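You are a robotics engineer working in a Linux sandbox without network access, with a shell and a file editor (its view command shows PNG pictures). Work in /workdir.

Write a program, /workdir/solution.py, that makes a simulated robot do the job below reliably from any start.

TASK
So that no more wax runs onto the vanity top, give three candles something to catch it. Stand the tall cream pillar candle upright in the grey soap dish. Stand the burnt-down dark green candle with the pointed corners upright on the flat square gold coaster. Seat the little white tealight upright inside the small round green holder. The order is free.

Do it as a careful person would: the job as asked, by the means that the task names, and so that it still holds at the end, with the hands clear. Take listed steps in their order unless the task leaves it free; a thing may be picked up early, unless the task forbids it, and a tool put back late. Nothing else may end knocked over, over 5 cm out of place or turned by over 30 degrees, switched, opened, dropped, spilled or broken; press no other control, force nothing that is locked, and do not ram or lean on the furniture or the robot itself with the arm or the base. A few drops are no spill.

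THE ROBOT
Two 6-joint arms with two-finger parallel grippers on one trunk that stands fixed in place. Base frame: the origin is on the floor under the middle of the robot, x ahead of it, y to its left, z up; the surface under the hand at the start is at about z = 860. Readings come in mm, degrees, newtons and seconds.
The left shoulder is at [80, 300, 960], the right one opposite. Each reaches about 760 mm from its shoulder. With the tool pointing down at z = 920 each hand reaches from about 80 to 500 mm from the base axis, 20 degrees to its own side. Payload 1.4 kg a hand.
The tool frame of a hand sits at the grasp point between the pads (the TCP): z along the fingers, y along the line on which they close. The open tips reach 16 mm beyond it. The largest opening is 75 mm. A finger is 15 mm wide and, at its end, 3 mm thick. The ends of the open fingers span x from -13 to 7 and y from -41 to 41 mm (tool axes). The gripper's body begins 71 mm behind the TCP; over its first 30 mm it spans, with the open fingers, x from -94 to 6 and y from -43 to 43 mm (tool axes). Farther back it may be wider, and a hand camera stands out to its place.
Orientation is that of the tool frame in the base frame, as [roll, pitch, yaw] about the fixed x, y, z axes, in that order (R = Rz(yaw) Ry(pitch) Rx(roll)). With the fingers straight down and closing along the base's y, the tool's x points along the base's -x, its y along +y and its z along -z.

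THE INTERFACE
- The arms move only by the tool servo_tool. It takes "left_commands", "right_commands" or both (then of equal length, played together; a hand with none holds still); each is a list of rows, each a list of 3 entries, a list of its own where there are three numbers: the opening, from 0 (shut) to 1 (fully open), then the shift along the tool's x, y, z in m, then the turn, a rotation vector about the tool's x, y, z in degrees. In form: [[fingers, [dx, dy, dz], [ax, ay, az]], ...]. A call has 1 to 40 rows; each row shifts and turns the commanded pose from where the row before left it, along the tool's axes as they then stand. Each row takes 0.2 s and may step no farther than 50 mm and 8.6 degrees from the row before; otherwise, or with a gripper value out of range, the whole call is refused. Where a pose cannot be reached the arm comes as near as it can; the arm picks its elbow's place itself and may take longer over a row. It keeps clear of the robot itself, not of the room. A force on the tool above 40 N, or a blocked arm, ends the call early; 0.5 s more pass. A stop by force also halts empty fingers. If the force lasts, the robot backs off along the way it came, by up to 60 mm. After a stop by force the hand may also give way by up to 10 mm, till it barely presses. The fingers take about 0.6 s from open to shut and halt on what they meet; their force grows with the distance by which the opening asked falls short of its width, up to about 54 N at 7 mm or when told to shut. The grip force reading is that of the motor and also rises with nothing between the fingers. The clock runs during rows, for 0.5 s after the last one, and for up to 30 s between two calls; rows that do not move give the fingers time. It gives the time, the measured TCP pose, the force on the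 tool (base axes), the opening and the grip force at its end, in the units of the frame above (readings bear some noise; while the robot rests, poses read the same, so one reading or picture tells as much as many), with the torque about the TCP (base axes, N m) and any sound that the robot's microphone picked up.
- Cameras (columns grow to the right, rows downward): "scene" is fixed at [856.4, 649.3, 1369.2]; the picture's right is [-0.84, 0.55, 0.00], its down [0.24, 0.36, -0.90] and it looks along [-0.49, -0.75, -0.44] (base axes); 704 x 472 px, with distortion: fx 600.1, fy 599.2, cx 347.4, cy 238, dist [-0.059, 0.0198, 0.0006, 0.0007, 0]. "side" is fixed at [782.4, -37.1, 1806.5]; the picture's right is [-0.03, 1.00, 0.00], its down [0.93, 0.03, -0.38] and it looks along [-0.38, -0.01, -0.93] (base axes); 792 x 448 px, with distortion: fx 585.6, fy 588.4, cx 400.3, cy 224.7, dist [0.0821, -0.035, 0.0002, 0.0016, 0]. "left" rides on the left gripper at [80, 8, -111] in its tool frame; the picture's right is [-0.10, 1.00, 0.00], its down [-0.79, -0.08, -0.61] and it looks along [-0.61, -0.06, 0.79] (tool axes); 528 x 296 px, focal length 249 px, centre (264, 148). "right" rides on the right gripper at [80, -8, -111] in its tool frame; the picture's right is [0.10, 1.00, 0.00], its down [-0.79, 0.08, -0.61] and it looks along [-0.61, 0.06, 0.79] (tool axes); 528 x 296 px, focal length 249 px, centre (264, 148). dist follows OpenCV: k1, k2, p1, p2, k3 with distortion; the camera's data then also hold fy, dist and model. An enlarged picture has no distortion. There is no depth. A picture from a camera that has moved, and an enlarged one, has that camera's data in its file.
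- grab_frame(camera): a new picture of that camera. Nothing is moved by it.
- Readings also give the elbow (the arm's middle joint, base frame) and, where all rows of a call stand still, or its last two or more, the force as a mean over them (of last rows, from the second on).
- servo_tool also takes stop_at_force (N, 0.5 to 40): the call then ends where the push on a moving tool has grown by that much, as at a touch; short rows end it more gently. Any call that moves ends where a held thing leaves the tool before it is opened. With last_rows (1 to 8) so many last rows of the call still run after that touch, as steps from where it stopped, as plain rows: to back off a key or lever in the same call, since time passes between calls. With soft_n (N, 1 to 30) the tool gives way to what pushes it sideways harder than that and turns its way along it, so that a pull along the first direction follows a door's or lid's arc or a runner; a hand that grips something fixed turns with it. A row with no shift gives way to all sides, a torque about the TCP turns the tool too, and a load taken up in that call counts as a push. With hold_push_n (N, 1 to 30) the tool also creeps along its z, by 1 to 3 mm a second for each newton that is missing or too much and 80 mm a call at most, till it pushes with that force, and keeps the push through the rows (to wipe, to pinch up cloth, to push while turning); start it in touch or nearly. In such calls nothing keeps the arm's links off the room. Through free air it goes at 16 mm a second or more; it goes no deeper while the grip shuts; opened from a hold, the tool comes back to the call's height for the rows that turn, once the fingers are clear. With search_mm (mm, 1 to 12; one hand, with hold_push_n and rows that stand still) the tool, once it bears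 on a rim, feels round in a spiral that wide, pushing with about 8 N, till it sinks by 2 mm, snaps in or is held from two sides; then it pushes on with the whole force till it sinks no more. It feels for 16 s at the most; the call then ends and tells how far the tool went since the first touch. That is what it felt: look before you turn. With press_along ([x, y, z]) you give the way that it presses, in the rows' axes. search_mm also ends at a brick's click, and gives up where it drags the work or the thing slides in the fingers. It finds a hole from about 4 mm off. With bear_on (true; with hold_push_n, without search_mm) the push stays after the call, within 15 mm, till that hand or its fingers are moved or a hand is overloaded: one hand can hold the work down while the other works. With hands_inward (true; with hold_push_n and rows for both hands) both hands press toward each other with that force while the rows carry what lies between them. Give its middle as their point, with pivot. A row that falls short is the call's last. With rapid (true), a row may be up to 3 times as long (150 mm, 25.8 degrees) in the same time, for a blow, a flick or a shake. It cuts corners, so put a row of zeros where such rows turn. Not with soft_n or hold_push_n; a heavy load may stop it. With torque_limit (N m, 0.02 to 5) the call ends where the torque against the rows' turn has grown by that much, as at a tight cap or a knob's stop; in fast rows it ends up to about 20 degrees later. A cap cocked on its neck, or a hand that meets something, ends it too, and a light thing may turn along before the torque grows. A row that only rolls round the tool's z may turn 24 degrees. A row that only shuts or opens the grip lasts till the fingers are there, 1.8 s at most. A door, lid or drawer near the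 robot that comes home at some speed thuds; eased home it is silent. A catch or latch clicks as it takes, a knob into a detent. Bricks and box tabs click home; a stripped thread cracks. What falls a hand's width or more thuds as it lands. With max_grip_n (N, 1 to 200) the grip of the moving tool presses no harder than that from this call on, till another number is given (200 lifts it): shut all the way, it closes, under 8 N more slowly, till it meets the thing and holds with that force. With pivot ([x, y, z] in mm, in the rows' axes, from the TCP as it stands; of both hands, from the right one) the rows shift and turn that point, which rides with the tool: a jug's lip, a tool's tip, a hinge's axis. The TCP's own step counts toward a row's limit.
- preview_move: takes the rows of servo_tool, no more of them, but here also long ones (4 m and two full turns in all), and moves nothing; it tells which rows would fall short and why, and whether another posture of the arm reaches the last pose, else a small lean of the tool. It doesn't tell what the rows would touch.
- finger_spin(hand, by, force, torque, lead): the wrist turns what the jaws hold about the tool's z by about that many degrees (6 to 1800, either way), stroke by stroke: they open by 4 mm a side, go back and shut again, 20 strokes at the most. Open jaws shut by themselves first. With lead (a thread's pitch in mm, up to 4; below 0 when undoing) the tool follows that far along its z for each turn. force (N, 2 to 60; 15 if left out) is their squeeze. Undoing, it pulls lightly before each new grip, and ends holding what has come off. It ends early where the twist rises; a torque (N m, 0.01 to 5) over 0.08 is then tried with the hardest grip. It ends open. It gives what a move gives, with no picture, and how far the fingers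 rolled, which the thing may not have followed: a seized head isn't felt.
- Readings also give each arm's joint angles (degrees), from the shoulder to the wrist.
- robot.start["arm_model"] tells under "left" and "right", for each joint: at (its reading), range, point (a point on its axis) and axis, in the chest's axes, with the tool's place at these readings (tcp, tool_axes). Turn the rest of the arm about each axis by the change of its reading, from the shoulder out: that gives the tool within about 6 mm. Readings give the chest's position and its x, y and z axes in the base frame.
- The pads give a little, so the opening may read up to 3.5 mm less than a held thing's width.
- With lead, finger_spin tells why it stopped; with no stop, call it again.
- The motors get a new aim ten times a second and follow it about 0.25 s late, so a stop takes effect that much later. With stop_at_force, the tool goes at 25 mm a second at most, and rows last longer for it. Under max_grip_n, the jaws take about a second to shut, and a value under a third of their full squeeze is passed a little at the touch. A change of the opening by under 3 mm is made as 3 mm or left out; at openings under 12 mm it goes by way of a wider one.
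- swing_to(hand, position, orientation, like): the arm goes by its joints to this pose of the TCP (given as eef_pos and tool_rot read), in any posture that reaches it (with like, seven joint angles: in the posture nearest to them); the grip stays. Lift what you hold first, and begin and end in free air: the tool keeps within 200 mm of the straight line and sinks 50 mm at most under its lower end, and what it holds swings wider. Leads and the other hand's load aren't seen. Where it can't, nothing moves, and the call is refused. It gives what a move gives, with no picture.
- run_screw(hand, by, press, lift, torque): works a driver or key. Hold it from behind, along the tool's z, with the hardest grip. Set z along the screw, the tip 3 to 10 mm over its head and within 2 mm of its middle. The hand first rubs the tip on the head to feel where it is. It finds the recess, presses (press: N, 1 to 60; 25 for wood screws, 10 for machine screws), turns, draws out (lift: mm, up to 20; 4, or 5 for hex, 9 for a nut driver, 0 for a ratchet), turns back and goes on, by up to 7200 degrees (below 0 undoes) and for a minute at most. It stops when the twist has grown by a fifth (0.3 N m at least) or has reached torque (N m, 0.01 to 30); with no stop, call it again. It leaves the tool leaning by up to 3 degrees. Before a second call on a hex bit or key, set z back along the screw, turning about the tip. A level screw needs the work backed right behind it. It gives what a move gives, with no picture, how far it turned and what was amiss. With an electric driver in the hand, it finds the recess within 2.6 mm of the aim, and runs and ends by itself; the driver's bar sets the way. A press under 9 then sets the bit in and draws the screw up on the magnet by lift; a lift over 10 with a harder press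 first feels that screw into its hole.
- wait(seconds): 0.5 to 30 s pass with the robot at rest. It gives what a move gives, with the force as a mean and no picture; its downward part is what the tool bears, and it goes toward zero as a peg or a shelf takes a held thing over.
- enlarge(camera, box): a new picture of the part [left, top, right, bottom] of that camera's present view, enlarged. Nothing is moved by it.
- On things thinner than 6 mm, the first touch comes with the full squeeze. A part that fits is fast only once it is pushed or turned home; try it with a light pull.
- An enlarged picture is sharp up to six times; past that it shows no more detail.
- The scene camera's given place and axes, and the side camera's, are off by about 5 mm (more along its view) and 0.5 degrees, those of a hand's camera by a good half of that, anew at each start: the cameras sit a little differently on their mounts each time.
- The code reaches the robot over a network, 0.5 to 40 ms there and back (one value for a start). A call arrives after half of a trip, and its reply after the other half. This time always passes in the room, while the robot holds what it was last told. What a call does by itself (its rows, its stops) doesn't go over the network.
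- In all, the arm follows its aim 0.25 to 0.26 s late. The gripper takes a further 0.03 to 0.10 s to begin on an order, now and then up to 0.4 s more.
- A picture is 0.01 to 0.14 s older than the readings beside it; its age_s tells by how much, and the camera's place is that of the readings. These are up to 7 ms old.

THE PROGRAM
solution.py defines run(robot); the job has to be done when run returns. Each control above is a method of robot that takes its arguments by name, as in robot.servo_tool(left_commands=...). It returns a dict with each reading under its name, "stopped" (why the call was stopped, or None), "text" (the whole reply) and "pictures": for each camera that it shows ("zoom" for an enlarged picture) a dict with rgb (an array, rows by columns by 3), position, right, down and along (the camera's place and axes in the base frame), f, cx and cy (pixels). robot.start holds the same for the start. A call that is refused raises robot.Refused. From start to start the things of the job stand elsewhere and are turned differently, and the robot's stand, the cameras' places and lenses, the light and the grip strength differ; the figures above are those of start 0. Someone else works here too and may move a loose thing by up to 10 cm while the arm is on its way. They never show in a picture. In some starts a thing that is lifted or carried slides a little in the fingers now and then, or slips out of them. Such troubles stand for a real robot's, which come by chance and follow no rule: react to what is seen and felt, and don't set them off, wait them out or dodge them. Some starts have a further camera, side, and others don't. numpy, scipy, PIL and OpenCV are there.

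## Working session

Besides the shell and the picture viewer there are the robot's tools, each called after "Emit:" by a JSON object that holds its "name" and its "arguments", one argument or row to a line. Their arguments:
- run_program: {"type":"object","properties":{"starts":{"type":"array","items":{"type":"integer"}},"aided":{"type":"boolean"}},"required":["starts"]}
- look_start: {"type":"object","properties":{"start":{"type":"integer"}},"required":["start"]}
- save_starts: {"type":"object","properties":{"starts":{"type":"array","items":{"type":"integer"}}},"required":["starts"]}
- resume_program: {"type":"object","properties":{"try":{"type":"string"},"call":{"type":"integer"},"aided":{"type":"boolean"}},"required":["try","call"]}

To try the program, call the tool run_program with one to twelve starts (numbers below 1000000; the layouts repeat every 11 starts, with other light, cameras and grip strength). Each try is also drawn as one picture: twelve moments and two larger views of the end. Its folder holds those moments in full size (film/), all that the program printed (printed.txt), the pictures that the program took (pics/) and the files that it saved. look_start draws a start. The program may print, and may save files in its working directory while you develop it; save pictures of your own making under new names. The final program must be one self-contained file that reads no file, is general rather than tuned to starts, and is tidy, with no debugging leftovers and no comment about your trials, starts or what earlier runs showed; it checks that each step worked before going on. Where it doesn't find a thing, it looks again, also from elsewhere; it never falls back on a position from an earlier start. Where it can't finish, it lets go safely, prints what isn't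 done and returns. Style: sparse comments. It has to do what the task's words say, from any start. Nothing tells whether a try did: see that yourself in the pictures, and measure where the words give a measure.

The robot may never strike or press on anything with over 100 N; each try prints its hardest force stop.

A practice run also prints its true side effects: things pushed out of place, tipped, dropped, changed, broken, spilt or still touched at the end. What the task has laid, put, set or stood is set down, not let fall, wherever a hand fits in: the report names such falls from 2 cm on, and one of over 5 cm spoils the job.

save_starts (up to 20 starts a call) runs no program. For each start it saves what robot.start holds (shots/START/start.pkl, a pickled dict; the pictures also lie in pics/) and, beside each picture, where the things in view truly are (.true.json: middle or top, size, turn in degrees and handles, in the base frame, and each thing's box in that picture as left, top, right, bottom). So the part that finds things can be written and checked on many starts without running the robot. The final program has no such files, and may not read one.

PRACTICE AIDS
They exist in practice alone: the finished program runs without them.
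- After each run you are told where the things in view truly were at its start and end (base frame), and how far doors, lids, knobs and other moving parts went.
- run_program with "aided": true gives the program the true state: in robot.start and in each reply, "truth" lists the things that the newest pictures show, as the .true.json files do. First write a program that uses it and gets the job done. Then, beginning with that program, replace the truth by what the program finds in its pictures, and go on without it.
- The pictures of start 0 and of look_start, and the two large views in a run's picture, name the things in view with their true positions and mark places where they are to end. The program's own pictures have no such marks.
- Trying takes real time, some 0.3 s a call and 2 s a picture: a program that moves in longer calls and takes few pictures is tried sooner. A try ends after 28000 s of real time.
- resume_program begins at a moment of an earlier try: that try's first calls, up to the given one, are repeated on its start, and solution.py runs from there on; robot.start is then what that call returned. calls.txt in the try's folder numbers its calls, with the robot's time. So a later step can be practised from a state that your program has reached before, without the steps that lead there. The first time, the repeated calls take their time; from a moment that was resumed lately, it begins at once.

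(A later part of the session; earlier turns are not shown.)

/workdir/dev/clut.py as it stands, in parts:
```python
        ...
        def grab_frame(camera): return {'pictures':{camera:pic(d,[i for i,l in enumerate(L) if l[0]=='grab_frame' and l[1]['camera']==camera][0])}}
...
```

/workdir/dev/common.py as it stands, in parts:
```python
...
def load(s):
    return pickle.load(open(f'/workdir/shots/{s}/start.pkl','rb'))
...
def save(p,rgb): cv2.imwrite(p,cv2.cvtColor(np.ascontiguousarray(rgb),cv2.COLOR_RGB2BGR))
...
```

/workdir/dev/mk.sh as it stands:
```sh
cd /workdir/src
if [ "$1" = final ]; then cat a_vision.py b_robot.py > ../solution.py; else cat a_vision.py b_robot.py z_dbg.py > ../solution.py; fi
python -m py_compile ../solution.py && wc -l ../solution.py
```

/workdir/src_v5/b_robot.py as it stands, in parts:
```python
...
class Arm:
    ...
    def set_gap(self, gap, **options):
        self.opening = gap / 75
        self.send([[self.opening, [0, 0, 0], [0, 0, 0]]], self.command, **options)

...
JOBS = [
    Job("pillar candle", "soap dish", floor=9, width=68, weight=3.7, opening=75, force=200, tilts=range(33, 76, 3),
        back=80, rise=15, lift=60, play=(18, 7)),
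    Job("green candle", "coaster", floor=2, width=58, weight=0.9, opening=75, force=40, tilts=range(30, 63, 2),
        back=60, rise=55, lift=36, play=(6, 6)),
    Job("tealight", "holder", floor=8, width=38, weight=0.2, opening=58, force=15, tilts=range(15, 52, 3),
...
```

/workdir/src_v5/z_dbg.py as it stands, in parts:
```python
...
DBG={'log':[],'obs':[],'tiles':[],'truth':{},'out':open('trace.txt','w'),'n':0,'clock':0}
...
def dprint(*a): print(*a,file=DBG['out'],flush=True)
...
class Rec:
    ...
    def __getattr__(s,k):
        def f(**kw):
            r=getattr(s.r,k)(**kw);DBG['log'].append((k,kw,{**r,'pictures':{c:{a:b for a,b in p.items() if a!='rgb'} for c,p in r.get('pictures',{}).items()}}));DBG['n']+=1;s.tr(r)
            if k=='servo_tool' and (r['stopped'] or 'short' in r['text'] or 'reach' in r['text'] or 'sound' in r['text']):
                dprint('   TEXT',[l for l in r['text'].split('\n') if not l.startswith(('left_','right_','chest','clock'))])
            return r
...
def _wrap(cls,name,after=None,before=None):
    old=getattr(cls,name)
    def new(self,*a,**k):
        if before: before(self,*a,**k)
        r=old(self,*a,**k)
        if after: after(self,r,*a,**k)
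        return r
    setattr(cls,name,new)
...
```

View /tmp/ends.png

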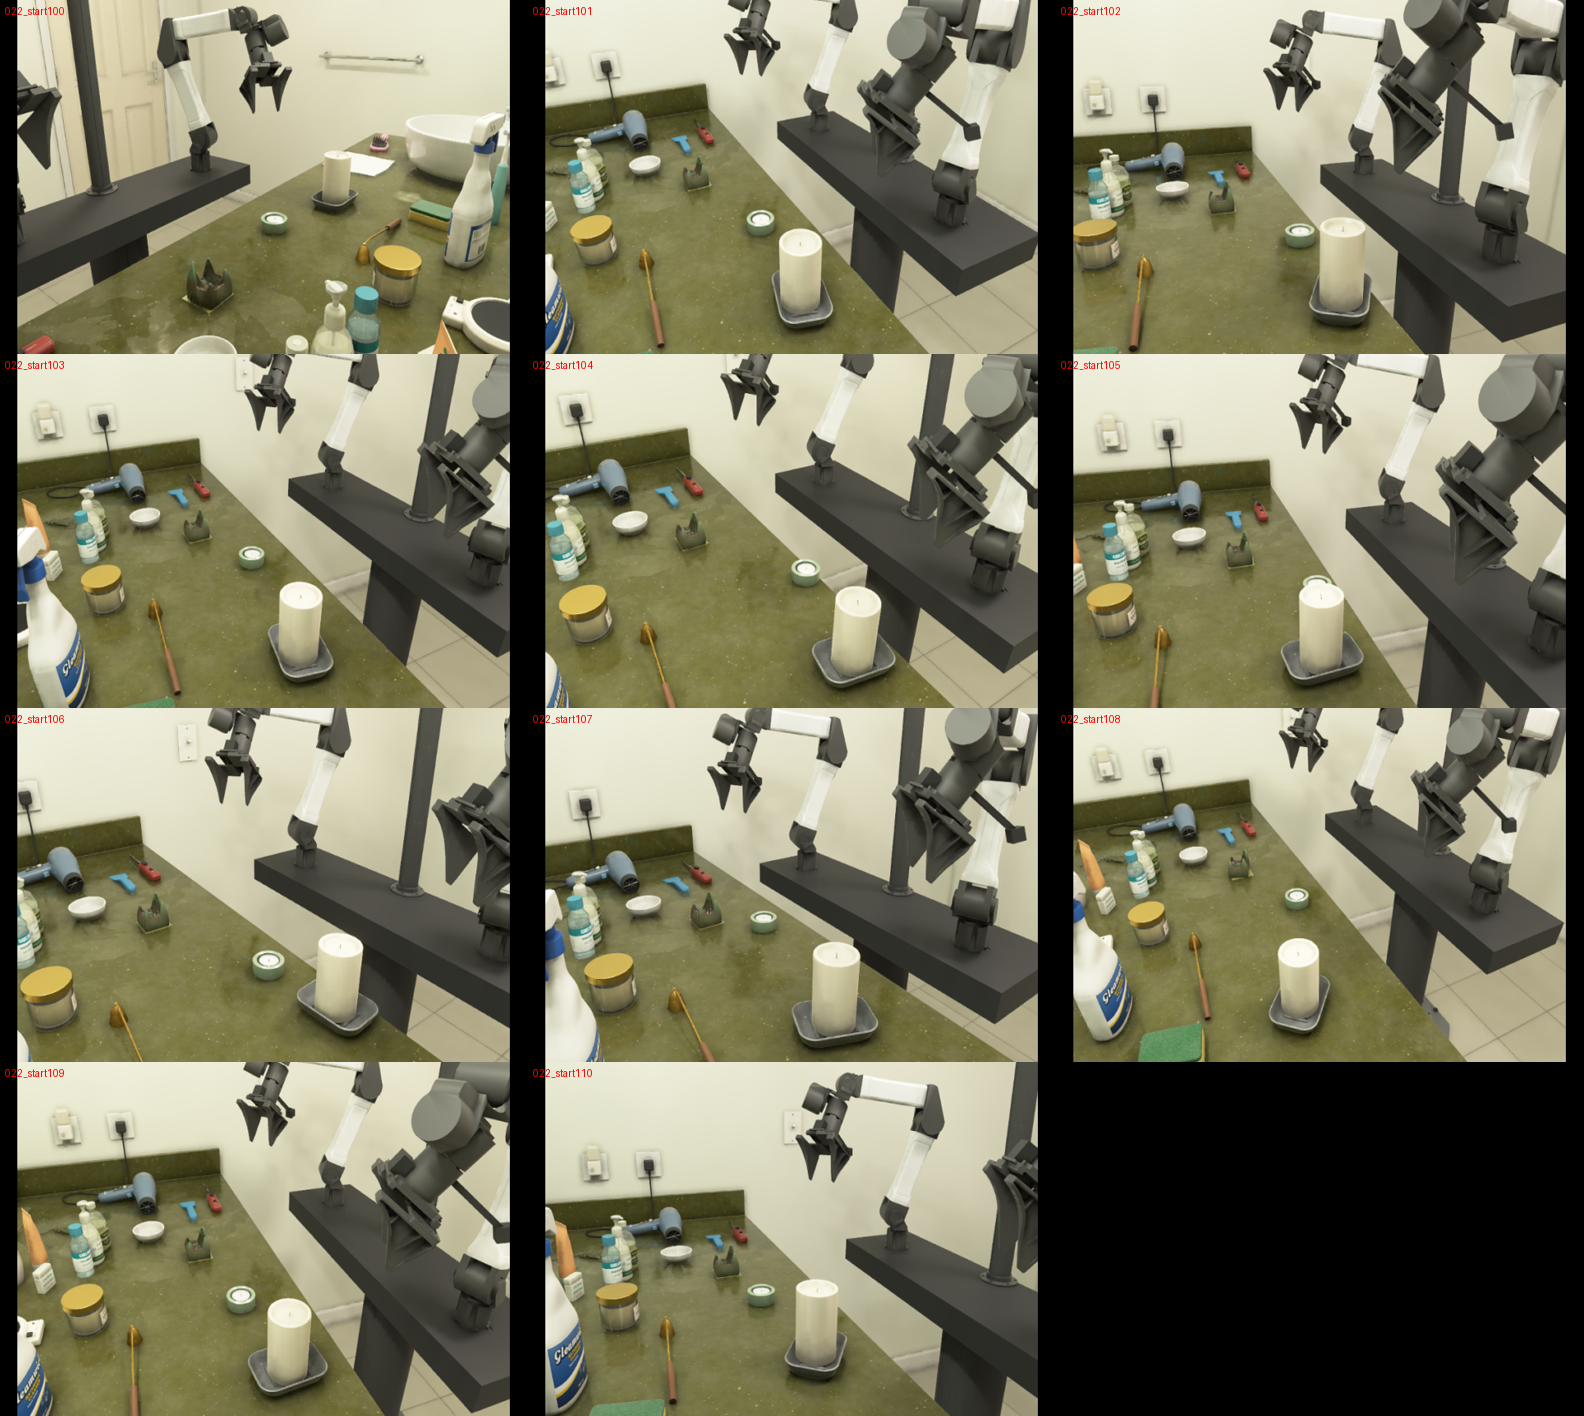

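```bash
cd /workdir; cat src/z_dbg.py | head -60; grep -c . runs/022_start104/calls.txt; awk '{print $1,$2,$4}' runs/022_start104/calls.txt | grep servo | tr '\n' ';' | sed 's/ servo_tool//g' | cut -c1-2500
```

```text
# ======== development only
import pickle, time, traceback
np.set_printoptions(precision=1, suppress=True, linewidth=200)
TN={'pillar candle':'pillar candle','soap dish':'soap dish','green candle':'burnt-down candle','coaster':'candle coaster','tealight':'tealight','holder':'tealight holder'}
DBG={'log':[],'obs':[],'tiles':[],'truth':{},'out':open('trace.txt','w'),'n':0,'clock':0}
NOSIDE=lambda s:int(round(abs(s['pictures']['scene']['position'][0])*10))%2==0
def dprint(*a): print(*a,file=DBG['out'],flush=True)
def overlay(rgb,px,m,tol,text='',size=200):
    c=(px.max(0)+px.min(0))/2;r=(px.max(0)-px.min(0)).max()*.66+3;k=size/2/r
    A=np.array([[k,0,size/2-c[0]*k+(k-1)/2],[0,k,size/2-c[1]*k+(k-1)/2]])
    im=cv2.warpAffine(np.ascontiguousarray(rgb),A,(size,size),flags=cv2.INTER_LINEAR)
    if m is not None:
      res=((m.targets-px)*m.normals).sum(1)
      for u,t,w,e in zip(px,m.targets,m.weights,res):
        f=lambda p:tuple(np.round(((p-c)*k+size/2-.5)*16).astype(int))
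        g=abs(e)<tol and w>.5*m.weights.max()
        cv2.circle(im,f(u),14,(0,255,255) if g else (255,0,0),-1,cv2.LINE_AA,4)
    for i,l in enumerate(text.split('\n')):
        cv2.putText(im,l,(3,12+13*i),0,.4,(0,0,0),3);cv2.putText(im,l,(3,12+13*i),0,.4,(255,255,255),1)
    return im
class Rec:
    def __init__(s,robot):
        s.r=robot;s.start=robot.start
        if NOSIDE(robot.start): s.start={**s.start,'pictures':{c:p for c,p in s.start['pictures'].items() if c!='side'}};print('side camera dropped')
        s.Refused=robot.Refused;DBG['log'].append(('start',{},robot.start));s.tr(robot.start)
    def tr(s,r):
        for t in r.get('truth') or []:
            if 'centre' in t: DBG['truth'][t['name']]=t
        DBG['clock']=r.get('clock',DBG['clock'])
    def __getattr__(s,k):
        def f(**kw):
            r=getattr(s.r,k)(**kw);DBG['log'].append((k,kw,{**r,'pictures':{c:{a:b for a,b in p.items() if a!='rgb'} for c,p in r.get('pictures',{}).items()}}));DBG['n']+=1;s.tr(r)
            if k=='servo_tool' and (r['stopped'] or 'short' in r['text'] or 'reach' in r['text'] or 'sound' in r['text']):
                dprint('   TEXT',[l for l in r['text'].split('\n') if not l.startswith(('left_','right_','chest','clock'))])
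            return r
        return f
def _wrap(cls,name,after=None,before=None):
    old=getattr(cls,name)
    def new(self,*a,**k):
        if before: before(self,*a,**k)
        r=old(self,*a,**k)
        if after: after(self,r,*a,**k)
        return r
    setattr(cls,name,new)
def _tile(b,name,view,m,text):
    sh=b.shapes[name]
    if m is None:
        px=view.pixels(apply(inverse(b.eye(view.camera))@b.world(name),sh.points)).clip(-200,900);tol=0
    else:
        px=view.pixels(apply(b.seen_from(view.camera,m.names,m.step),m.points));tol=np.hypot(1.3*sh.slack*m.scale,.6)
    DBG['tiles'].append(overlay(view.rgb.clip(0,255).astype(np.uint8),px,m,tol,'t%d c%d %s\n%s'%(len(DBG['tiles']),DBG['n'],view.camera,text)))
def _bm(self,m,name,view,*a):
    DBG['m']=m;DBG['moved']=None;DBG['was']=self.belief.world(name)
    _tile(self.belief,name,view,m,name[:6]+(' q%.2f c%.2f'%(m.quality,m.cover) if m else ' none'))
_wrap(Eyes,'best_match',_bm)
def _ex(self,r,view,m): DBG['moved']=r[0] and ('HANDOFF' if r[0] in HANDS else 'MOVED')
_wrap(Belief,'explain',_ex)
def _ab(self,r,view,m,*a):
311
1 2.2;2 4.8;4 7.0;5 9.6;20 36.2;27 49.4;35 64.1;39 73.7;41 75.1;42 76.2;44 78.0;45 79.6;47 81.4;48 83.0;50 84.6;52 88.3;53 89.8;57 92.9;61 96.2;65 100.7;66 102.2;67 103.8;68 105.3;69 106.9;70 108.4;71 110.2;75 114.5;76 116.2;77 117.6;78 118.7;79 119.8;80 121.0;81 123.1;82 124.2;83 125.6;84 130.1;85 131.9;86 133.4;87 135.0;88 136.5;90 137.9;91 140.7;100 157.5;104 164.6;106 166.3;108 168.1;109 169.6;110 171.2;111 172.3;113 174.4;114 176.0;116 177.6;118 180.9;119 182.6;123 186.1;127 189.4;131 193.3;132 195.0;136 198.9;140 202.0;143 204.6;147 206.9;154 210.9;155 212.3;156 213.4;157 214.5;161 217.4;165 220.4;166 221.6;167 223.1;168 224.5;169 225.8;170 227.0;174 230.2;175 232.2;176 233.8;177 235.3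;178 236.8;180 238.5;181 240.6;188 256.6;192 265.2;194 266.9;195 268.2;197 270.1;198 271.7;199 272.8;201 274.7;202 276.2;204 278.4;205 279.8;206 281.5;208 283.6;209 285.4;213 290.7;216 293.9;218 297.6;220 300.1;224 307.2;227 311.6;230 316.4;231 317.7;232 318.9;233 320.0;236 324.5;237 326.9;238 328.4;239 329.9;240 331.5;242 333.2;243 334.4;244 337.2;250 360.9;254 368.2;256 369.7;258 371.6;259 372.9;261 374.7;262 376.2;264 377.9;265 380.4;267 382.4;268 384.0;272 387.4;276 390.7;278 393.0;280 394.9;284 398.1;287 400.6;288 401.9;289 403.1;292 406.0;293 407.4;294 408.7;297 411.6;298 413.8;299 415.1;300 416.6;301 418.2;302 419.7;304 421.6;305 424.3;
```

View /workdir/runs/022_start104/film.png

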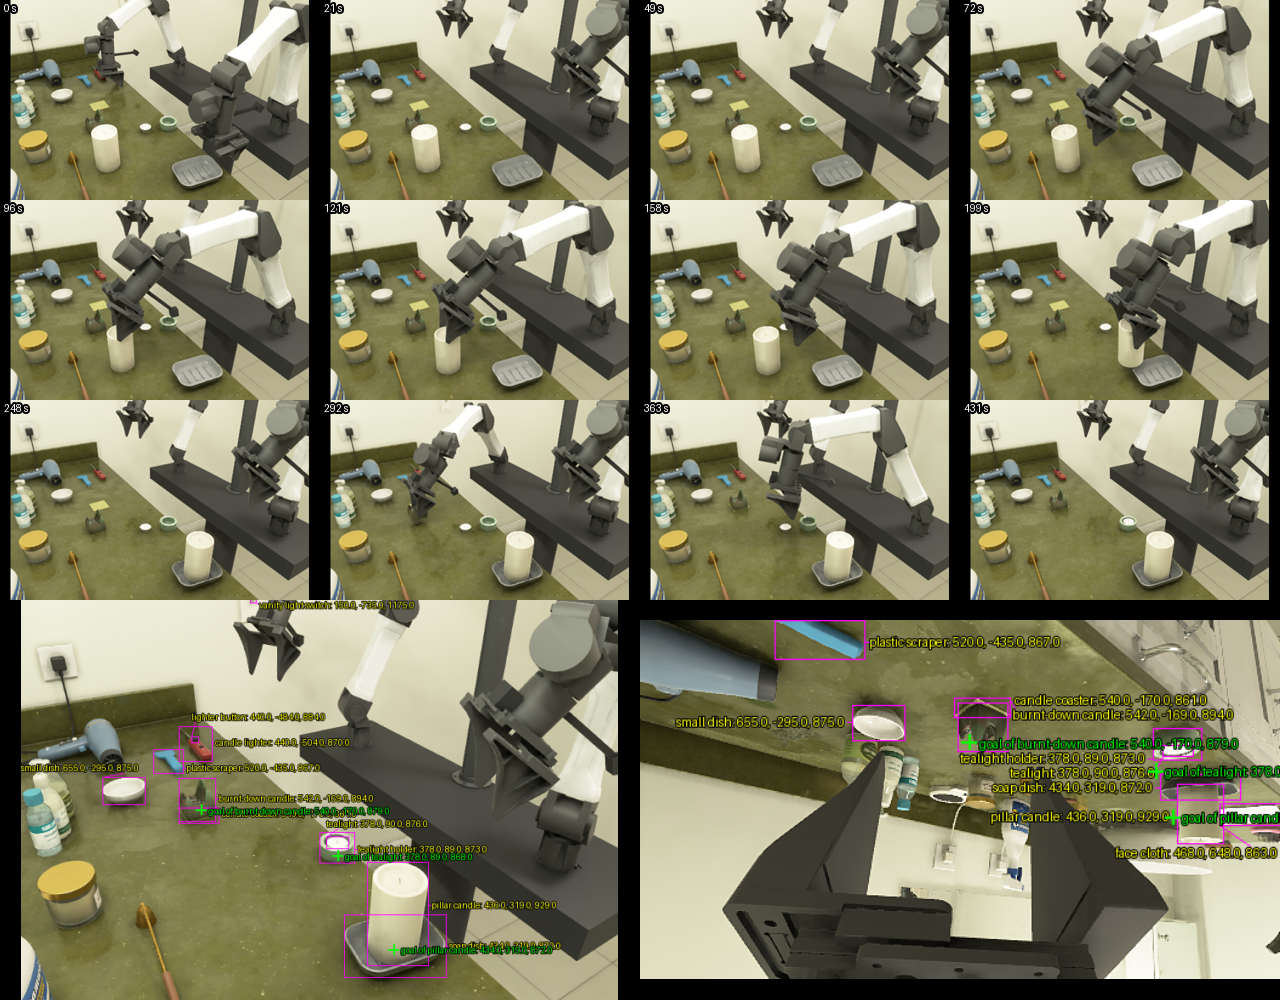

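```bash
cd /workdir/runs/022_start104/pics; ls | grep png | sed -n 30,62p | tr '\n' ' '; python - <<'EOF'
import json,glob,numpy as np
from PIL import Image,ImageDraw
ims=[]
for f in sorted(glob.glob('0[5-8]*.json')):
    j=json.load(open(f)); p=np.array(j['position'])
    print(f,np.round(p,1),np.round(j['along'],3),round(j['f']))
    if p[2]<1200 and p[1]>0:
        im=Image.open(f[:-4]+'png').convert('RGB').resize((396,222));ImageDraw.Draw(im).text((4,4),f,fill=(255,0,0));ims.append(im)
W=Image.new('RGB',(396*4,222*((len(ims)+3)//4)))
for k,im in enumerate(ims):W.paste(im,(k%4*396,k//4*222))
W.save('/tmp/a.png')
EOF
```

```text
038_right.png 039_left.png 040_side.png 043_zoom.png 044_zoom.png 045_left.png 048_left.png 051_left.png 055_left.png 058_left.png 061_left.png 065_zoom.png 066_zoom.png 067_left.png 069_left.png 070_zoom.png 071_zoom.png 074_left.png 075_zoom.png 076_zoom.png 086_left.png 087_zoom.png 088_zoom.png 106_zoom.png 110_zoom.png 111_zoom.png 112_zoom.png 113_zoom.png 114_zoom.png 115_zoom.png 117_zoom.png 118_zoom.png 121_zoom.png 051_left.json [418.4 214.6 977.8] [ 0.943 -0.292 -0.159] 249
055_left.json [452.4 204.9 971.2] [ 0.945 -0.286 -0.157] 249
058_left.json [495.1 194.9 963.5] [ 0.942 -0.289 -0.171] 249
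061_left.json [495.3 194.6 964.1] [ 0.942 -0.289 -0.173] 249
065_zoom.json [ 773.9  687.  1373.2] [-0.438 -0.757 -0.484] 1103
066_zoom.json [ 483.8  -44.2 1855.6] [-0.111  0.156 -0.982] 1692
067_left.json [487.  196.9 989.9] [ 0.944 -0.288 -0.164] 249
069_left.json [ 485.4  197.9 1000.6] [ 0.943 -0.286 -0.171] 249
070_zoom.json [ 773.9  687.  1373.2] [-0.438 -0.757 -0.484] 1920
071_zoom.json [ 483.8  -44.2 1855.6] [-0.111  0.156 -0.982] 1692
074_left.json [ 458.8  213.7 1010.5] [ 0.959 -0.248 -0.139] 249
075_zoom.json [ 773.9  687.  1373.2] [-0.438 -0.757 -0.484] 1920
076_zoom.json [ 483.8  -44.2 1855.6] [-0.111  0.156 -0.982] 1692
086_left.json [452.4 220.8 997.1] [ 0.969 -0.241 -0.048] 249
087_zoom.json [ 773.9  687.  1373.2] [-0.438 -0.757 -0.484] 1920
088_zoom.json [ 483.8  -44.2 1855.6] [-0.111  0.156 -0.982] 1692
```

View /tmp/a.png

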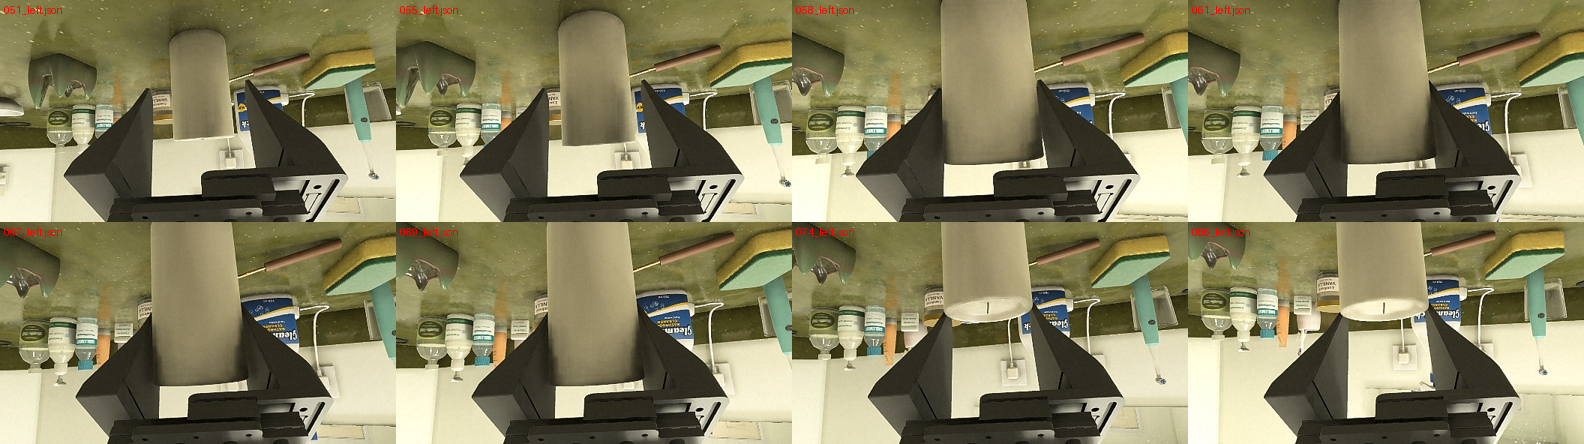

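```bash
cd /workdir; cp solution.py final_v5.py; bash dev/mk.sh
```

```text
1344 ../solution.py
```

Emit:
{"name": "run_program", "arguments": {
  "starts": [104,107],
  "aided": true
}}

```text
start 104: the program ran to its end; ended at 319 s after 291 calls; force stops 0; side effects: none; picture: runs/023_start104/film.png
truly, at the start (base frame, mm): pillar candle middle [625.0, 158.0, 919.0], turned -75.0 degrees; soap dish middle [434.0, 319.0, 872.0], turned -9.0 degrees; burnt-down candle middle [600.0, -32.0, 892.0], turned -90.0 degrees; candle coaster middle [540.0, -170.0, 861.0], turned -90.0 degrees; tealight middle [457.0, 69.0, 868.0], turned -150.0 degrees; tealight holder top [378.0, 89.0, 868.0], turned -174.0 degrees; lighter safety slide middle [440.0, -434.0, 882.0], slid to 0.0 (shut 0.0, open 10.0); candle lighter middle [440.0, -504.0, 870.0], turned -90.0 degrees; plastic scraper middle [520.0, -435.0, 867.0], turned -90.0 degrees; lighter button middle [440.0, -484.0, 884.0], slid to -0.0 (shut 0.0, open 5.0); tealight holder middle [378.0, 89.0, 873.0], turned -174.0 degrees; small dish middle [655.0, -295.0, 875.0], turned -90.0 degrees; corner cabinet drawer middle [650.0, -455.0, 737.0], slid to 0.0 (shut 0.0, open 615.0); hair dryer middle [716.0, -539.0, 883.0], turned -90.0 degrees; face cloth middle [468.0, 648.0, 863.0], its own corners [[375.0, 745.0, 863.0], [369.0, 561.0, 864.0], [555.0, 554.0, 863.0], [560.0, 738.0, 863.0]], 100% lying open; bath oil bottle middle [789.0, -291.0, 919.0], turned -125.0 degrees
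truly, at the end (base frame, mm): pillar candle middle [436.0, 317.0, 929.0], turned -61.0 degrees; soap dish middle [434.0, 319.0, 872.0], turned -9.0 degrees; burnt-down candle middle [542.0, -171.0, 894.0], turned -89.0 degrees; candle coaster middle [540.0, -170.0, 861.0], turned -90.0 degrees; tealight middle [378.0, 88.0, 876.0], turned -154.0 degrees; tealight holder top [378.0, 89.0, 868.0], turned -174.0 degrees; candle lighter middle [440.0, -504.0, 870.0], turned -90.0 degrees; lighter button middle [440.0, -484.0, 884.0], slid to -0.0 (shut 0.0, open 5.0); plastic scraper middle [520.0, -435.0, 867.0], turned -90.0 degrees; tealight holder middle [378.0, 89.0, 873.0], turned -174.0 degrees; small dish middle [655.0, -295.0, 875.0], turned -90.0 degrees; face cloth middle [468.0, 648.0, 863.0], its own corners [[375.0, 745.0, 863.0], [369.0, 561.0, 864.0], [555.0, 554.0, 863.0], [560.0, 738.0, 863.0]], 100% lying open; vanity light switch middle [150.0, -735.0, 1175.0], turned to 25.0 degrees (shut -25.0, open 25.0)
truly, parts that move: lighter safety slide slides from 0 (shut) to 10 (open) mm: 0 at the start, 0 to 0 on the way, 0 at the end; lighter button slides from 0 (shut) to 5 (open) mm: -0 at the start, -0 to -0 on the way, -0 at the end; corner cabinet drawer slides from 0 (shut) to 615 (open) mm: 0 at the start, 0 to 0 on the way, 0 at the end; cool shot button slides from 0 (shut) to 4 (open) mm: -0 at the start, -0 to -0 on the way, -0 at the end; vanity light switch turns from -25 (shut) to 25 (open) degrees: 25 at the start, 25 to 25 on the way, 25 at the end; top vanity drawer slides from 0 (shut) to 615 (open) mm: 0 at the start, 0 to 0 on the way, 0 at the end; candle warmer switch slides from 0 (shut) to 17 (open) mm: 0 at the start, 0 to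 0 on the way, 0 at the end; spray bottle trigger turns from 0 (shut) to 20 (open) degrees: -0 at the start, -0 to -0 on the way, -0 at the end
Hitch: the right hand doesn't see the green candle where it was
Done: the pillar candle onto the soap dish
Done: the green candle onto the coaster
Done: the tealight onto the holder
calls 291 pics 169 clock 314.7 cpu 118

start 107: the program ran to its end; ended at 283 s after 252 calls; force stops 0; side effects: none; picture: runs/023_start107/film.png
truly, at the start (base frame, mm): pillar candle middle [552.0, 197.0, 919.0], turned -169.0 degrees; soap dish middle [473.0, 333.0, 872.0], turned -21.0 degrees; burnt-down candle middle [550.0, 18.0, 892.0], turned -90.0 degrees; candle coaster middle [490.0, -120.0, 861.0], turned -90.0 degrees; tealight middle [326.0, 106.0, 868.0], turned -107.0 degrees; tealight holder top [392.0, -17.0, 868.0], turned -96.0 degrees; candle lighter middle [390.0, -454.0, 870.0], turned -90.0 degrees; lighter button middle [390.0, -434.0, 884.0], slid to -0.0 (shut 0.0, open 5.0); plastic scraper middle [470.0, -385.0, 867.0], turned -90.0 degrees; tealight holder middle [392.0, -17.0, 873.0], turned -96.0 degrees; small dish middle [605.0, -245.0, 875.0], turned -90.0 degrees; corner cabinet drawer middle [600.0, -405.0, 737.0], slid to 0.0 (shut 0.0, open 615.0); candle snuffer middle [663.0, 240.0, 877.0], turned 88.0 degrees; top vanity drawer middle [601.0, 130.0, 742.0], slid to 0.0 (shut 0.0, open 615.0); hair dryer middle [666.0, -489.0, 883.0], turned -90.0 degrees; cool shot button middle [651.0, -508.0, 887.0], slid to -0.0 (shut 0.0, open 4.0)
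truly, at the end (base frame, mm): pillar candle middle [473.0, 331.0, 929.0], turned -151.0 degrees; soap dish middle [473.0, 333.0, 872.0], turned -21.0 degrees; burnt-down candle middle [493.0, -119.0, 894.0], turned -90.0 degrees; candle coaster middle [490.0, -120.0, 861.0], turned -90.0 degrees; tealight middle [391.0, -17.0, 876.0], turned -123.0 degrees; tealight holder top [392.0, -17.0, 868.0], turned -96.0 degrees; lighter button middle [390.0, -434.0, 884.0], slid to -0.0 (shut 0.0, open 5.0); candle lighter middle [390.0, -454.0, 870.0], turned -90.0 degrees; plastic scraper middle [470.0, -385.0, 867.0], turned -90.0 degrees; small dish middle [605.0, -245.0, 875.0], turned -90.0 degrees; tealight holder middle [392.0, -17.0, 873.0], turned -96.0 degrees; hair dryer middle [666.0, -489.0, 883.0], turned -90.0 degrees; candle snuffer middle [663.0, 240.0, 877.0], turned 88.0 degrees; cool shot button middle [651.0, -508.0, 887.0], slid to -0.0 (shut 0.0, open 4.0); face cloth middle [418.0, 698.0, 863.0], its own corners [[325.0, 795.0, 863.0], [319.0, 611.0, 864.0], [505.0, 604.0, 863.0], [510.0, 788.0, 863.0]], 100% lying open; hair dryer switch middle [662.0, -529.0, 907.0], slid to 0.0 (shut 0.0, open 28.0)
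truly, parts that move: lighter button slides from 0 (shut) to 5 (open) mm: -0 at the start, -0 to -0 on the way, -0 at the end; corner cabinet drawer slides from 0 (shut) to 615 (open) mm: 0 at the start, 0 to 0 on the way, 0 at the end; top vanity drawer slides from 0 (shut) to 615 (open) mm: 0 at the start, 0 to 0 on the way, 0 at the end; cool shot button slides from 0 (shut) to 4 (open) mm: -0 at the start, -0 to -0 on the way, -0 at the end; hair dryer switch slides from 0 (shut) to 28 (open) mm: 0 at the start, 0 to 0 on the way, 0 at the end; vanity light switch turns from -25 (shut) to 25 (open) degrees: 25 at the start, 25 to 25 on the way, 25 at the end; lighter safety slide slides from 0 (shut) to 10 (open) mm: 0 at the start, 0 to 0 on the way, 0 at the end; spray bottle trigger turns from 0 (shut) to 20 (open) degrees: -0 at the start, -0 to -0 on the way, -0 at the end
side camera dropped
Hitch: the right hand doesn't see the green candle where it was
Done: the pillar candle onto the soap dish
Done: the green candle onto the coaster
Done: the tealight onto the holder
calls 252 pics 115 clock 281.4 cpu 70
```

```bash
cd /workdir; sed -n 58,86p runs/022_start104/calls.txt | tr '\n' ';'; cat > solution.py <<'EOF'
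def run(robot):
    s = robot.start
    print("\n".join(l for l in s.get("text", "").split("\n") if not l.startswith(("right_", "chest")))[:1500])
    for k in s:
        if k.startswith("left_"): print(k, s[k])
    r = robot.grab_frame(camera="scene")
    print([t for t in r.get("truth", []) if "pillar" in t["name"]])
EOF
```

```text
58 93.0 s grab_frame;59 93.3 s enlarge;60 93.7 s enlarge;61 96.2 s servo_tool;62 96.2 s grab_frame;63 97.4 s enlarge;64 97.8 s enlarge;65 100.7 s servo_tool;66 102.2 s servo_tool;67 103.8 s servo_tool;68 105.3 s servo_tool;69 106.9 s servo_tool;70 108.4 s servo_tool;71 110.2 s servo_tool;72 110.2 s grab_frame;73 111.2 s enlarge;74 111.6 s enlarge;75 114.5 s servo_tool;76 116.2 s servo_tool;77 117.6 s servo_tool;78 118.7 s servo_tool;79 119.8 s servo_tool;80 121.0 s servo_tool;81 123.1 s servo_tool;82 124.2 s servo_tool;83 125.6 s servo_tool;84 130.1 s servo_tool;85 131.9 s servo_tool;86 133.4 s servo_tool;
```

Emit:
{"name": "resume_program", "arguments": {
  "try": "022_start104",
  "call": 71,
  "aided": true
}}

```text
start 104: the program ran to its end; ended at 110 s after 1 calls; force stops 0; side effects: pillar is still touched; picture: runs/024_start104/film.png
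truly, at the start (base frame, mm): pillar candle middle [625.0, 158.0, 919.0], turned -75.0 degrees; soap dish middle [434.0, 319.0, 872.0], turned -9.0 degrees; burnt-down candle middle [600.0, -32.0, 892.0], turned -90.0 degrees; candle coaster middle [540.0, -170.0, 861.0], turned -90.0 degrees; tealight middle [457.0, 69.0, 868.0], turned -150.0 degrees; tealight holder top [378.0, 89.0, 868.0], turned -174.0 degrees; lighter safety slide middle [440.0, -434.0, 882.0], slid to 0.0 (shut 0.0, open 10.0); candle lighter middle [440.0, -504.0, 870.0], turned -90.0 degrees; plastic scraper middle [520.0, -435.0, 867.0], turned -90.0 degrees; lighter button middle [440.0, -484.0, 884.0], slid to -0.0 (shut 0.0, open 5.0); tealight holder middle [378.0, 89.0, 873.0], turned -174.0 degrees; small dish middle [655.0, -295.0, 875.0], turned -90.0 degrees; corner cabinet drawer middle [650.0, -455.0, 737.0], slid to 0.0 (shut 0.0, open 615.0); hair dryer middle [716.0, -539.0, 883.0], turned -90.0 degrees; face cloth middle [468.0, 648.0, 863.0], its own corners [[375.0, 745.0, 863.0], [369.0, 561.0, 864.0], [555.0, 554.0, 863.0], [560.0, 738.0, 863.0]], 100% lying open; bath oil bottle middle [789.0, -291.0, 919.0], turned -125.0 degrees
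truly, at the end (base frame, mm): pillar candle middle [590.0, 182.0, 922.0], turned -73.0 degrees; soap dish middle [434.0, 319.0, 872.0], turned -9.0 degrees; burnt-down candle middle [600.0, -32.0, 892.0], turned -90.0 degrees; candle coaster middle [540.0, -170.0, 861.0], turned -90.0 degrees; tealight middle [457.0, 69.0, 868.0], turned -150.0 degrees; tealight holder top [378.0, 89.0, 868.0], turned -174.0 degrees; candle snuffer middle [713.0, 190.0, 877.0], turned 88.0 degrees; tealight holder middle [378.0, 89.0, 873.0], turned -174.0 degrees; candle lid middle [795.0, 25.0, 923.0], turned -90.0 degrees; top vanity drawer middle [651.0, 80.0, 742.0], slid to 0.0 (shut 0.0, open 615.0); sponge middle [780.0, 350.0, 876.0]; jar candle middle [795.0, 25.0, 893.0], turned -90.0 degrees; candle lighter middle [440.0, -504.0, 870.0], turned -90.0 degrees; lighter button middle [440.0, -484.0, 884.0], slid to -0.0 (shut 0.0, open 5.0); spray bottle middle [875.0, 225.0, 995.0], turned -105.0 degrees; plastic scraper middle [520.0, -435.0, 867.0], turned -90.0 degrees
truly, parts that move: lighter safety slide slides from 0 (shut) to 10 (open) mm: 0 at the start, 0 to 0 on the way, 0 at the end; lighter button slides from 0 (shut) to 5 (open) mm: -0 at the start, -0 to -0 on the way, -0 at the end; corner cabinet drawer slides from 0 (shut) to 615 (open) mm: 0 at the start, 0 to 0 on the way, 0 at the end; cool shot button slides from 0 (shut) to 4 (open) mm: -0 at the start, -0 to -0 on the way, -0 at the end; vanity light switch turns from -25 (shut) to 25 (open) degrees: 25 at the start, 25 to 25 on the way, 25 at the end; top vanity drawer slides from 0 (shut) to 615 (open) mm: 0 at the start, 0 to 0 on the way, 0 at the end
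clock: 110.2
left_eef_pos: [586.2, 188.4, 986.9]
left_tool_rot: [-175.6, 49.5, 173.0]
left_contact_force: [6.1, -2.2, 4.5]
left_mean force: [6.86, -3.93, 5.13]
left_ft_torque: [-0.05, -0.01, 0.01]
left_finger_gap: 63.0
left_finger_force: 50.9
left_joint angles: [11.4, 25.2, 0.0, 83.8, 21.4, 89.0, 2.9]
left_elbow: [189.9, 273.9, 1199.0]
left joints allow a turn about the tool's z of: [120.0, -120.0]
left_eef_pos [586.2, 188.4, 986.9]
left_tool_rot [-175.6, 49.5, 173.0]
left_contact_force [6.1, -2.2, 4.5]
left_mean force [6.86, -3.93, 5.13]
left_ft_torque [-0.05, -0.01, 0.01]
left_finger_gap 63.0
left_finger_force 50.9
left_joint angles [11.4, 25.2, 0.0, 83.8, 21.4, 89.0, 2.9]
left_elbow [189.9, 273.9, 1199.0]
[{'name': 'pillar candle', 'centre': [590.0, 182.0, 922.0], 'size': [68.0, 68.0, 119.0], 'yaw': -73.0, 'tilt': 4, 'foot_top_z': [859.0, 985.0]}]
```

```bash
cd /workdir; sed -n 60,101p src/z_dbg.py; cat dev/tr.py | head -30
```

```text
def _ab(self,r,view,m,*a):
    if m.names[0] not in SHAPES:
        dprint('   fingers',m.names[0],'q%.2f'%m.quality,step_between(np.eye(4),self.pose[m.names[0]]))
_wrap(Belief,'absorb',_ab,lambda self,view,m,*a:m.names[0] in SHAPES or _tile(self,m.names[0],view,m,'q%.2f'%m.quality))
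def _snap(self,name,view,*a):
    b=self.belief;DBG['snap']=dict(n=DBG['n'],name=name,cam=view.camera,args=a,t=len(DBG['tiles']),cov=b.cov.copy(),slot=b.slot,pose=dict(b.pose),parent=dict(b.parent),reading=dict(b.reading),mount=dict(b.mount),
      shapes={k:(s.parts,s.colour,s.period,s.slack,s.solids) for k,s in b.shapes.items() if s is not SHAPES.get(k)},truth=dict(DBG['truth']))
def _loc(self,ok,name,view,*a):
    if not ok or DBG['m'].quality<.75 or DBG['moved']: DBG.setdefault('snaps',[]).append({**DBG['snap'],'ok':ok,'q':DBG['m'] and DBG['m'].quality})
    m=DBG['m'];b=self.belief;W=b.world(name);t=DBG['truth'].get(TN[name]);e=''
    if t and 'foot_top_z' in t:
        mid=apply(W,np.array([0,0,t['size'][2]/2]));e='err %s tilt %s'%(mid-t['centre'],t['tilt'])
    if ok: DBG['obs'].append(dict(n=DBG['n'],name=name,cam=view.camera,rel=b.seen_from(view.camera,[name],np.zeros(6)),W=W,held=b.parent[name],q=m.quality,cover=m.cover,truth=t,good=apply(np.eye(4),m.points)))
    dprint('   t%d c%d see %-6s %-5s'%(len(DBG['tiles'])-1,DBG['n'],name[:6],view.camera),'q%.2f c%.2f k%.1f'%(m.quality,m.cover,m.colour) if m else 'none','ok' if ok else 'FAIL',DBG['moved'] or '',W[:3,3],'yaw%.0f lean%.1f'%(heading(W[:3,0]),lean_of(W)),'d%.1f'%norm(W[:3,3]-DBG['was'][:3,3]),e,
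           ('H %s'%step_between(np.eye(4),b.pose[view.camera])) if view.camera in HANDS and ok else '')
_wrap(Eyes,'locate',_loc,_snap)
def _send(self,r,rows,*a,**k):
    rep=DBG['log'][-1][2];rd=self.belief.reading[self.hand]
    dprint('  c%d %.0fs mv %s n%d at'%(DBG['n'],DBG['clock'],self.hand[0],len(rows)),self.pose()[:3,3],'miss',step_between(DBG.get('goal',self.pose()),self.pose()),'sag',self.sag[1:4],'gap',self.gap,rep[self.hand+'_finger_force'],'F',rep[self.hand+'_contact_force'])
_wrap(Arm,'send',_send)
_wrap(Arm,'move',None,lambda self,pose,pace:DBG.update(goal=pose))
for _n in [k for k in ('prepare','survey','attempt','approach','grip','lift','carry','line_up','lower','let_go','withdraw','park','stand_up','set_aside') if hasattr(Worker,k)]:
    _wrap(Worker,_n,None,lambda self,*a,_n=_n,**k:dprint('#',_n,*[getattr(x,'candle',getattr(x,'hand',x[:3,3] if isinstance(x,np.ndarray) else x)) for x in a]))
_wrap(Worker,'plan',lambda self,r,job:dprint('# plan',*[getattr(x,'hand',x) for x in r]))
_wrap(Worker,'is_done',lambda self,r,job:dprint('# done?',job.candle,r,*((self.offset(job),'lean %.1f'%lean_of(self.belief.world(job.candle))) if job.candle in self.belief.pose and job.catcher in self.belief.pose else ())))
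_wrap(Worker,'prepare',None,lambda self:DBG.update(w=self))
_wrap(Eyes,'search',lambda self,r,name,view,e:dprint('   search',name,view.camera,r))
_wrap(Eyes,'clutter',lambda self,r:np.save('clutter.npy',r))
_ti=Trouble.__init__
def _tinit(self,*a): _ti(self,*a);dprint('# TROUBLE',*a)
Trouble.__init__=_tinit
_run=run
def run(robot):
    t0=time.process_time()
    try: _run(Rec(robot))
    except Exception: traceback.print_exc();dprint(traceback.format_exc())
    print('calls',DBG['n'],'pics',sum(l[0] in('grab_frame','enlarge') for l in DBG['log']),'clock',DBG['clock'],'cpu %.0f'%(time.process_time()-t0))
    DBG['log'][0]=('start',{},{**robot.start,'pictures':{c:{a:b for a,b in p.items() if a!='rgb'} for c,p in robot.start['pictures'].items()}});pickle.dump(DBG['log'],open('log.pkl','wb'))
    if 'w' in DBG:
        for h in HANDS: dprint('joints',h,step_between(np.eye(4),DBG['w'].belief.pose[h+' joints']))
    pickle.dump(DBG['obs'],open('obs.pkl','wb'));pickle.dump(DBG.get('snaps',[]),open('snaps.pkl','wb'))
    pickle.dump([cv2.imencode('.jpg',t,[1,92])[1] for t in DBG['tiles']],open('tiles.pkl','wb'))
import sys,glob,re
d=glob.glob('/workdir/runs/'+sys.argv[1])[0];L=open(d+'/trace.txt').read().split('\n')
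def short(l):
    l=re.sub(r'\s+',' ',l).replace('[ ','[').replace(' ]',']').replace('see ','').replace(' tilt 0','')
    l=re.sub(r'miss \[\S+ \S+ \S+ ','miss [',l);l=re.sub(r' F \[.*',' ',l) if 'F' not in sys.argv else l
    return l[:190]
if len(sys.argv)==2:
    for i,l in enumerate(L):
        if re.search('TROUBLE|MOVED|HANDOFF|search|^joints|TEXT|# attempt|# plan|Trace',l) and not ('search' in l and i<45): print(i,short(l)[:150])
else:
    a=next(i for i,l in enumerate(L) if re.search(sys.argv[2],l)) if not sys.argv[2].isdigit() else int(sys.argv[2])
    for i in range(a,min(len(L),a+int(sys.argv[3]))):
        if len(sys.argv)<5 or sys.argv[4]=='F' or re.search(sys.argv[4],L[i]): print(i,short(L[i]))
```

```bash
cd /workdir; cat > src/z_test.py <<'EOF'


# ======== forced-slide test (development only)
del JOBS[1:]
_left = {'n': None}
def _force(self, arm, job, cameras=None):
    if cameras and arm.load:
        if _left['n'] is None: _left['n'] = 2 + int(abs(DBG['log'][0][2]['pictures']['scene']['position'][1]) * 10) % 2
        _left['n'] -= 1
        if _left['n'] == 0:
            dprint('# FORCED SLIDE')
            arm.set_gap(0, max_grip_n=1)
            arm.set_gap(0, max_grip_n=job.force)
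_wrap(Worker, 'watch', None, _force)
EOF
cat src/a_vision.py src/b_robot.py src/z_dbg.py src/z_test.py > solution.py; python -m py_compile solution.py
```

```text
(no output)
```

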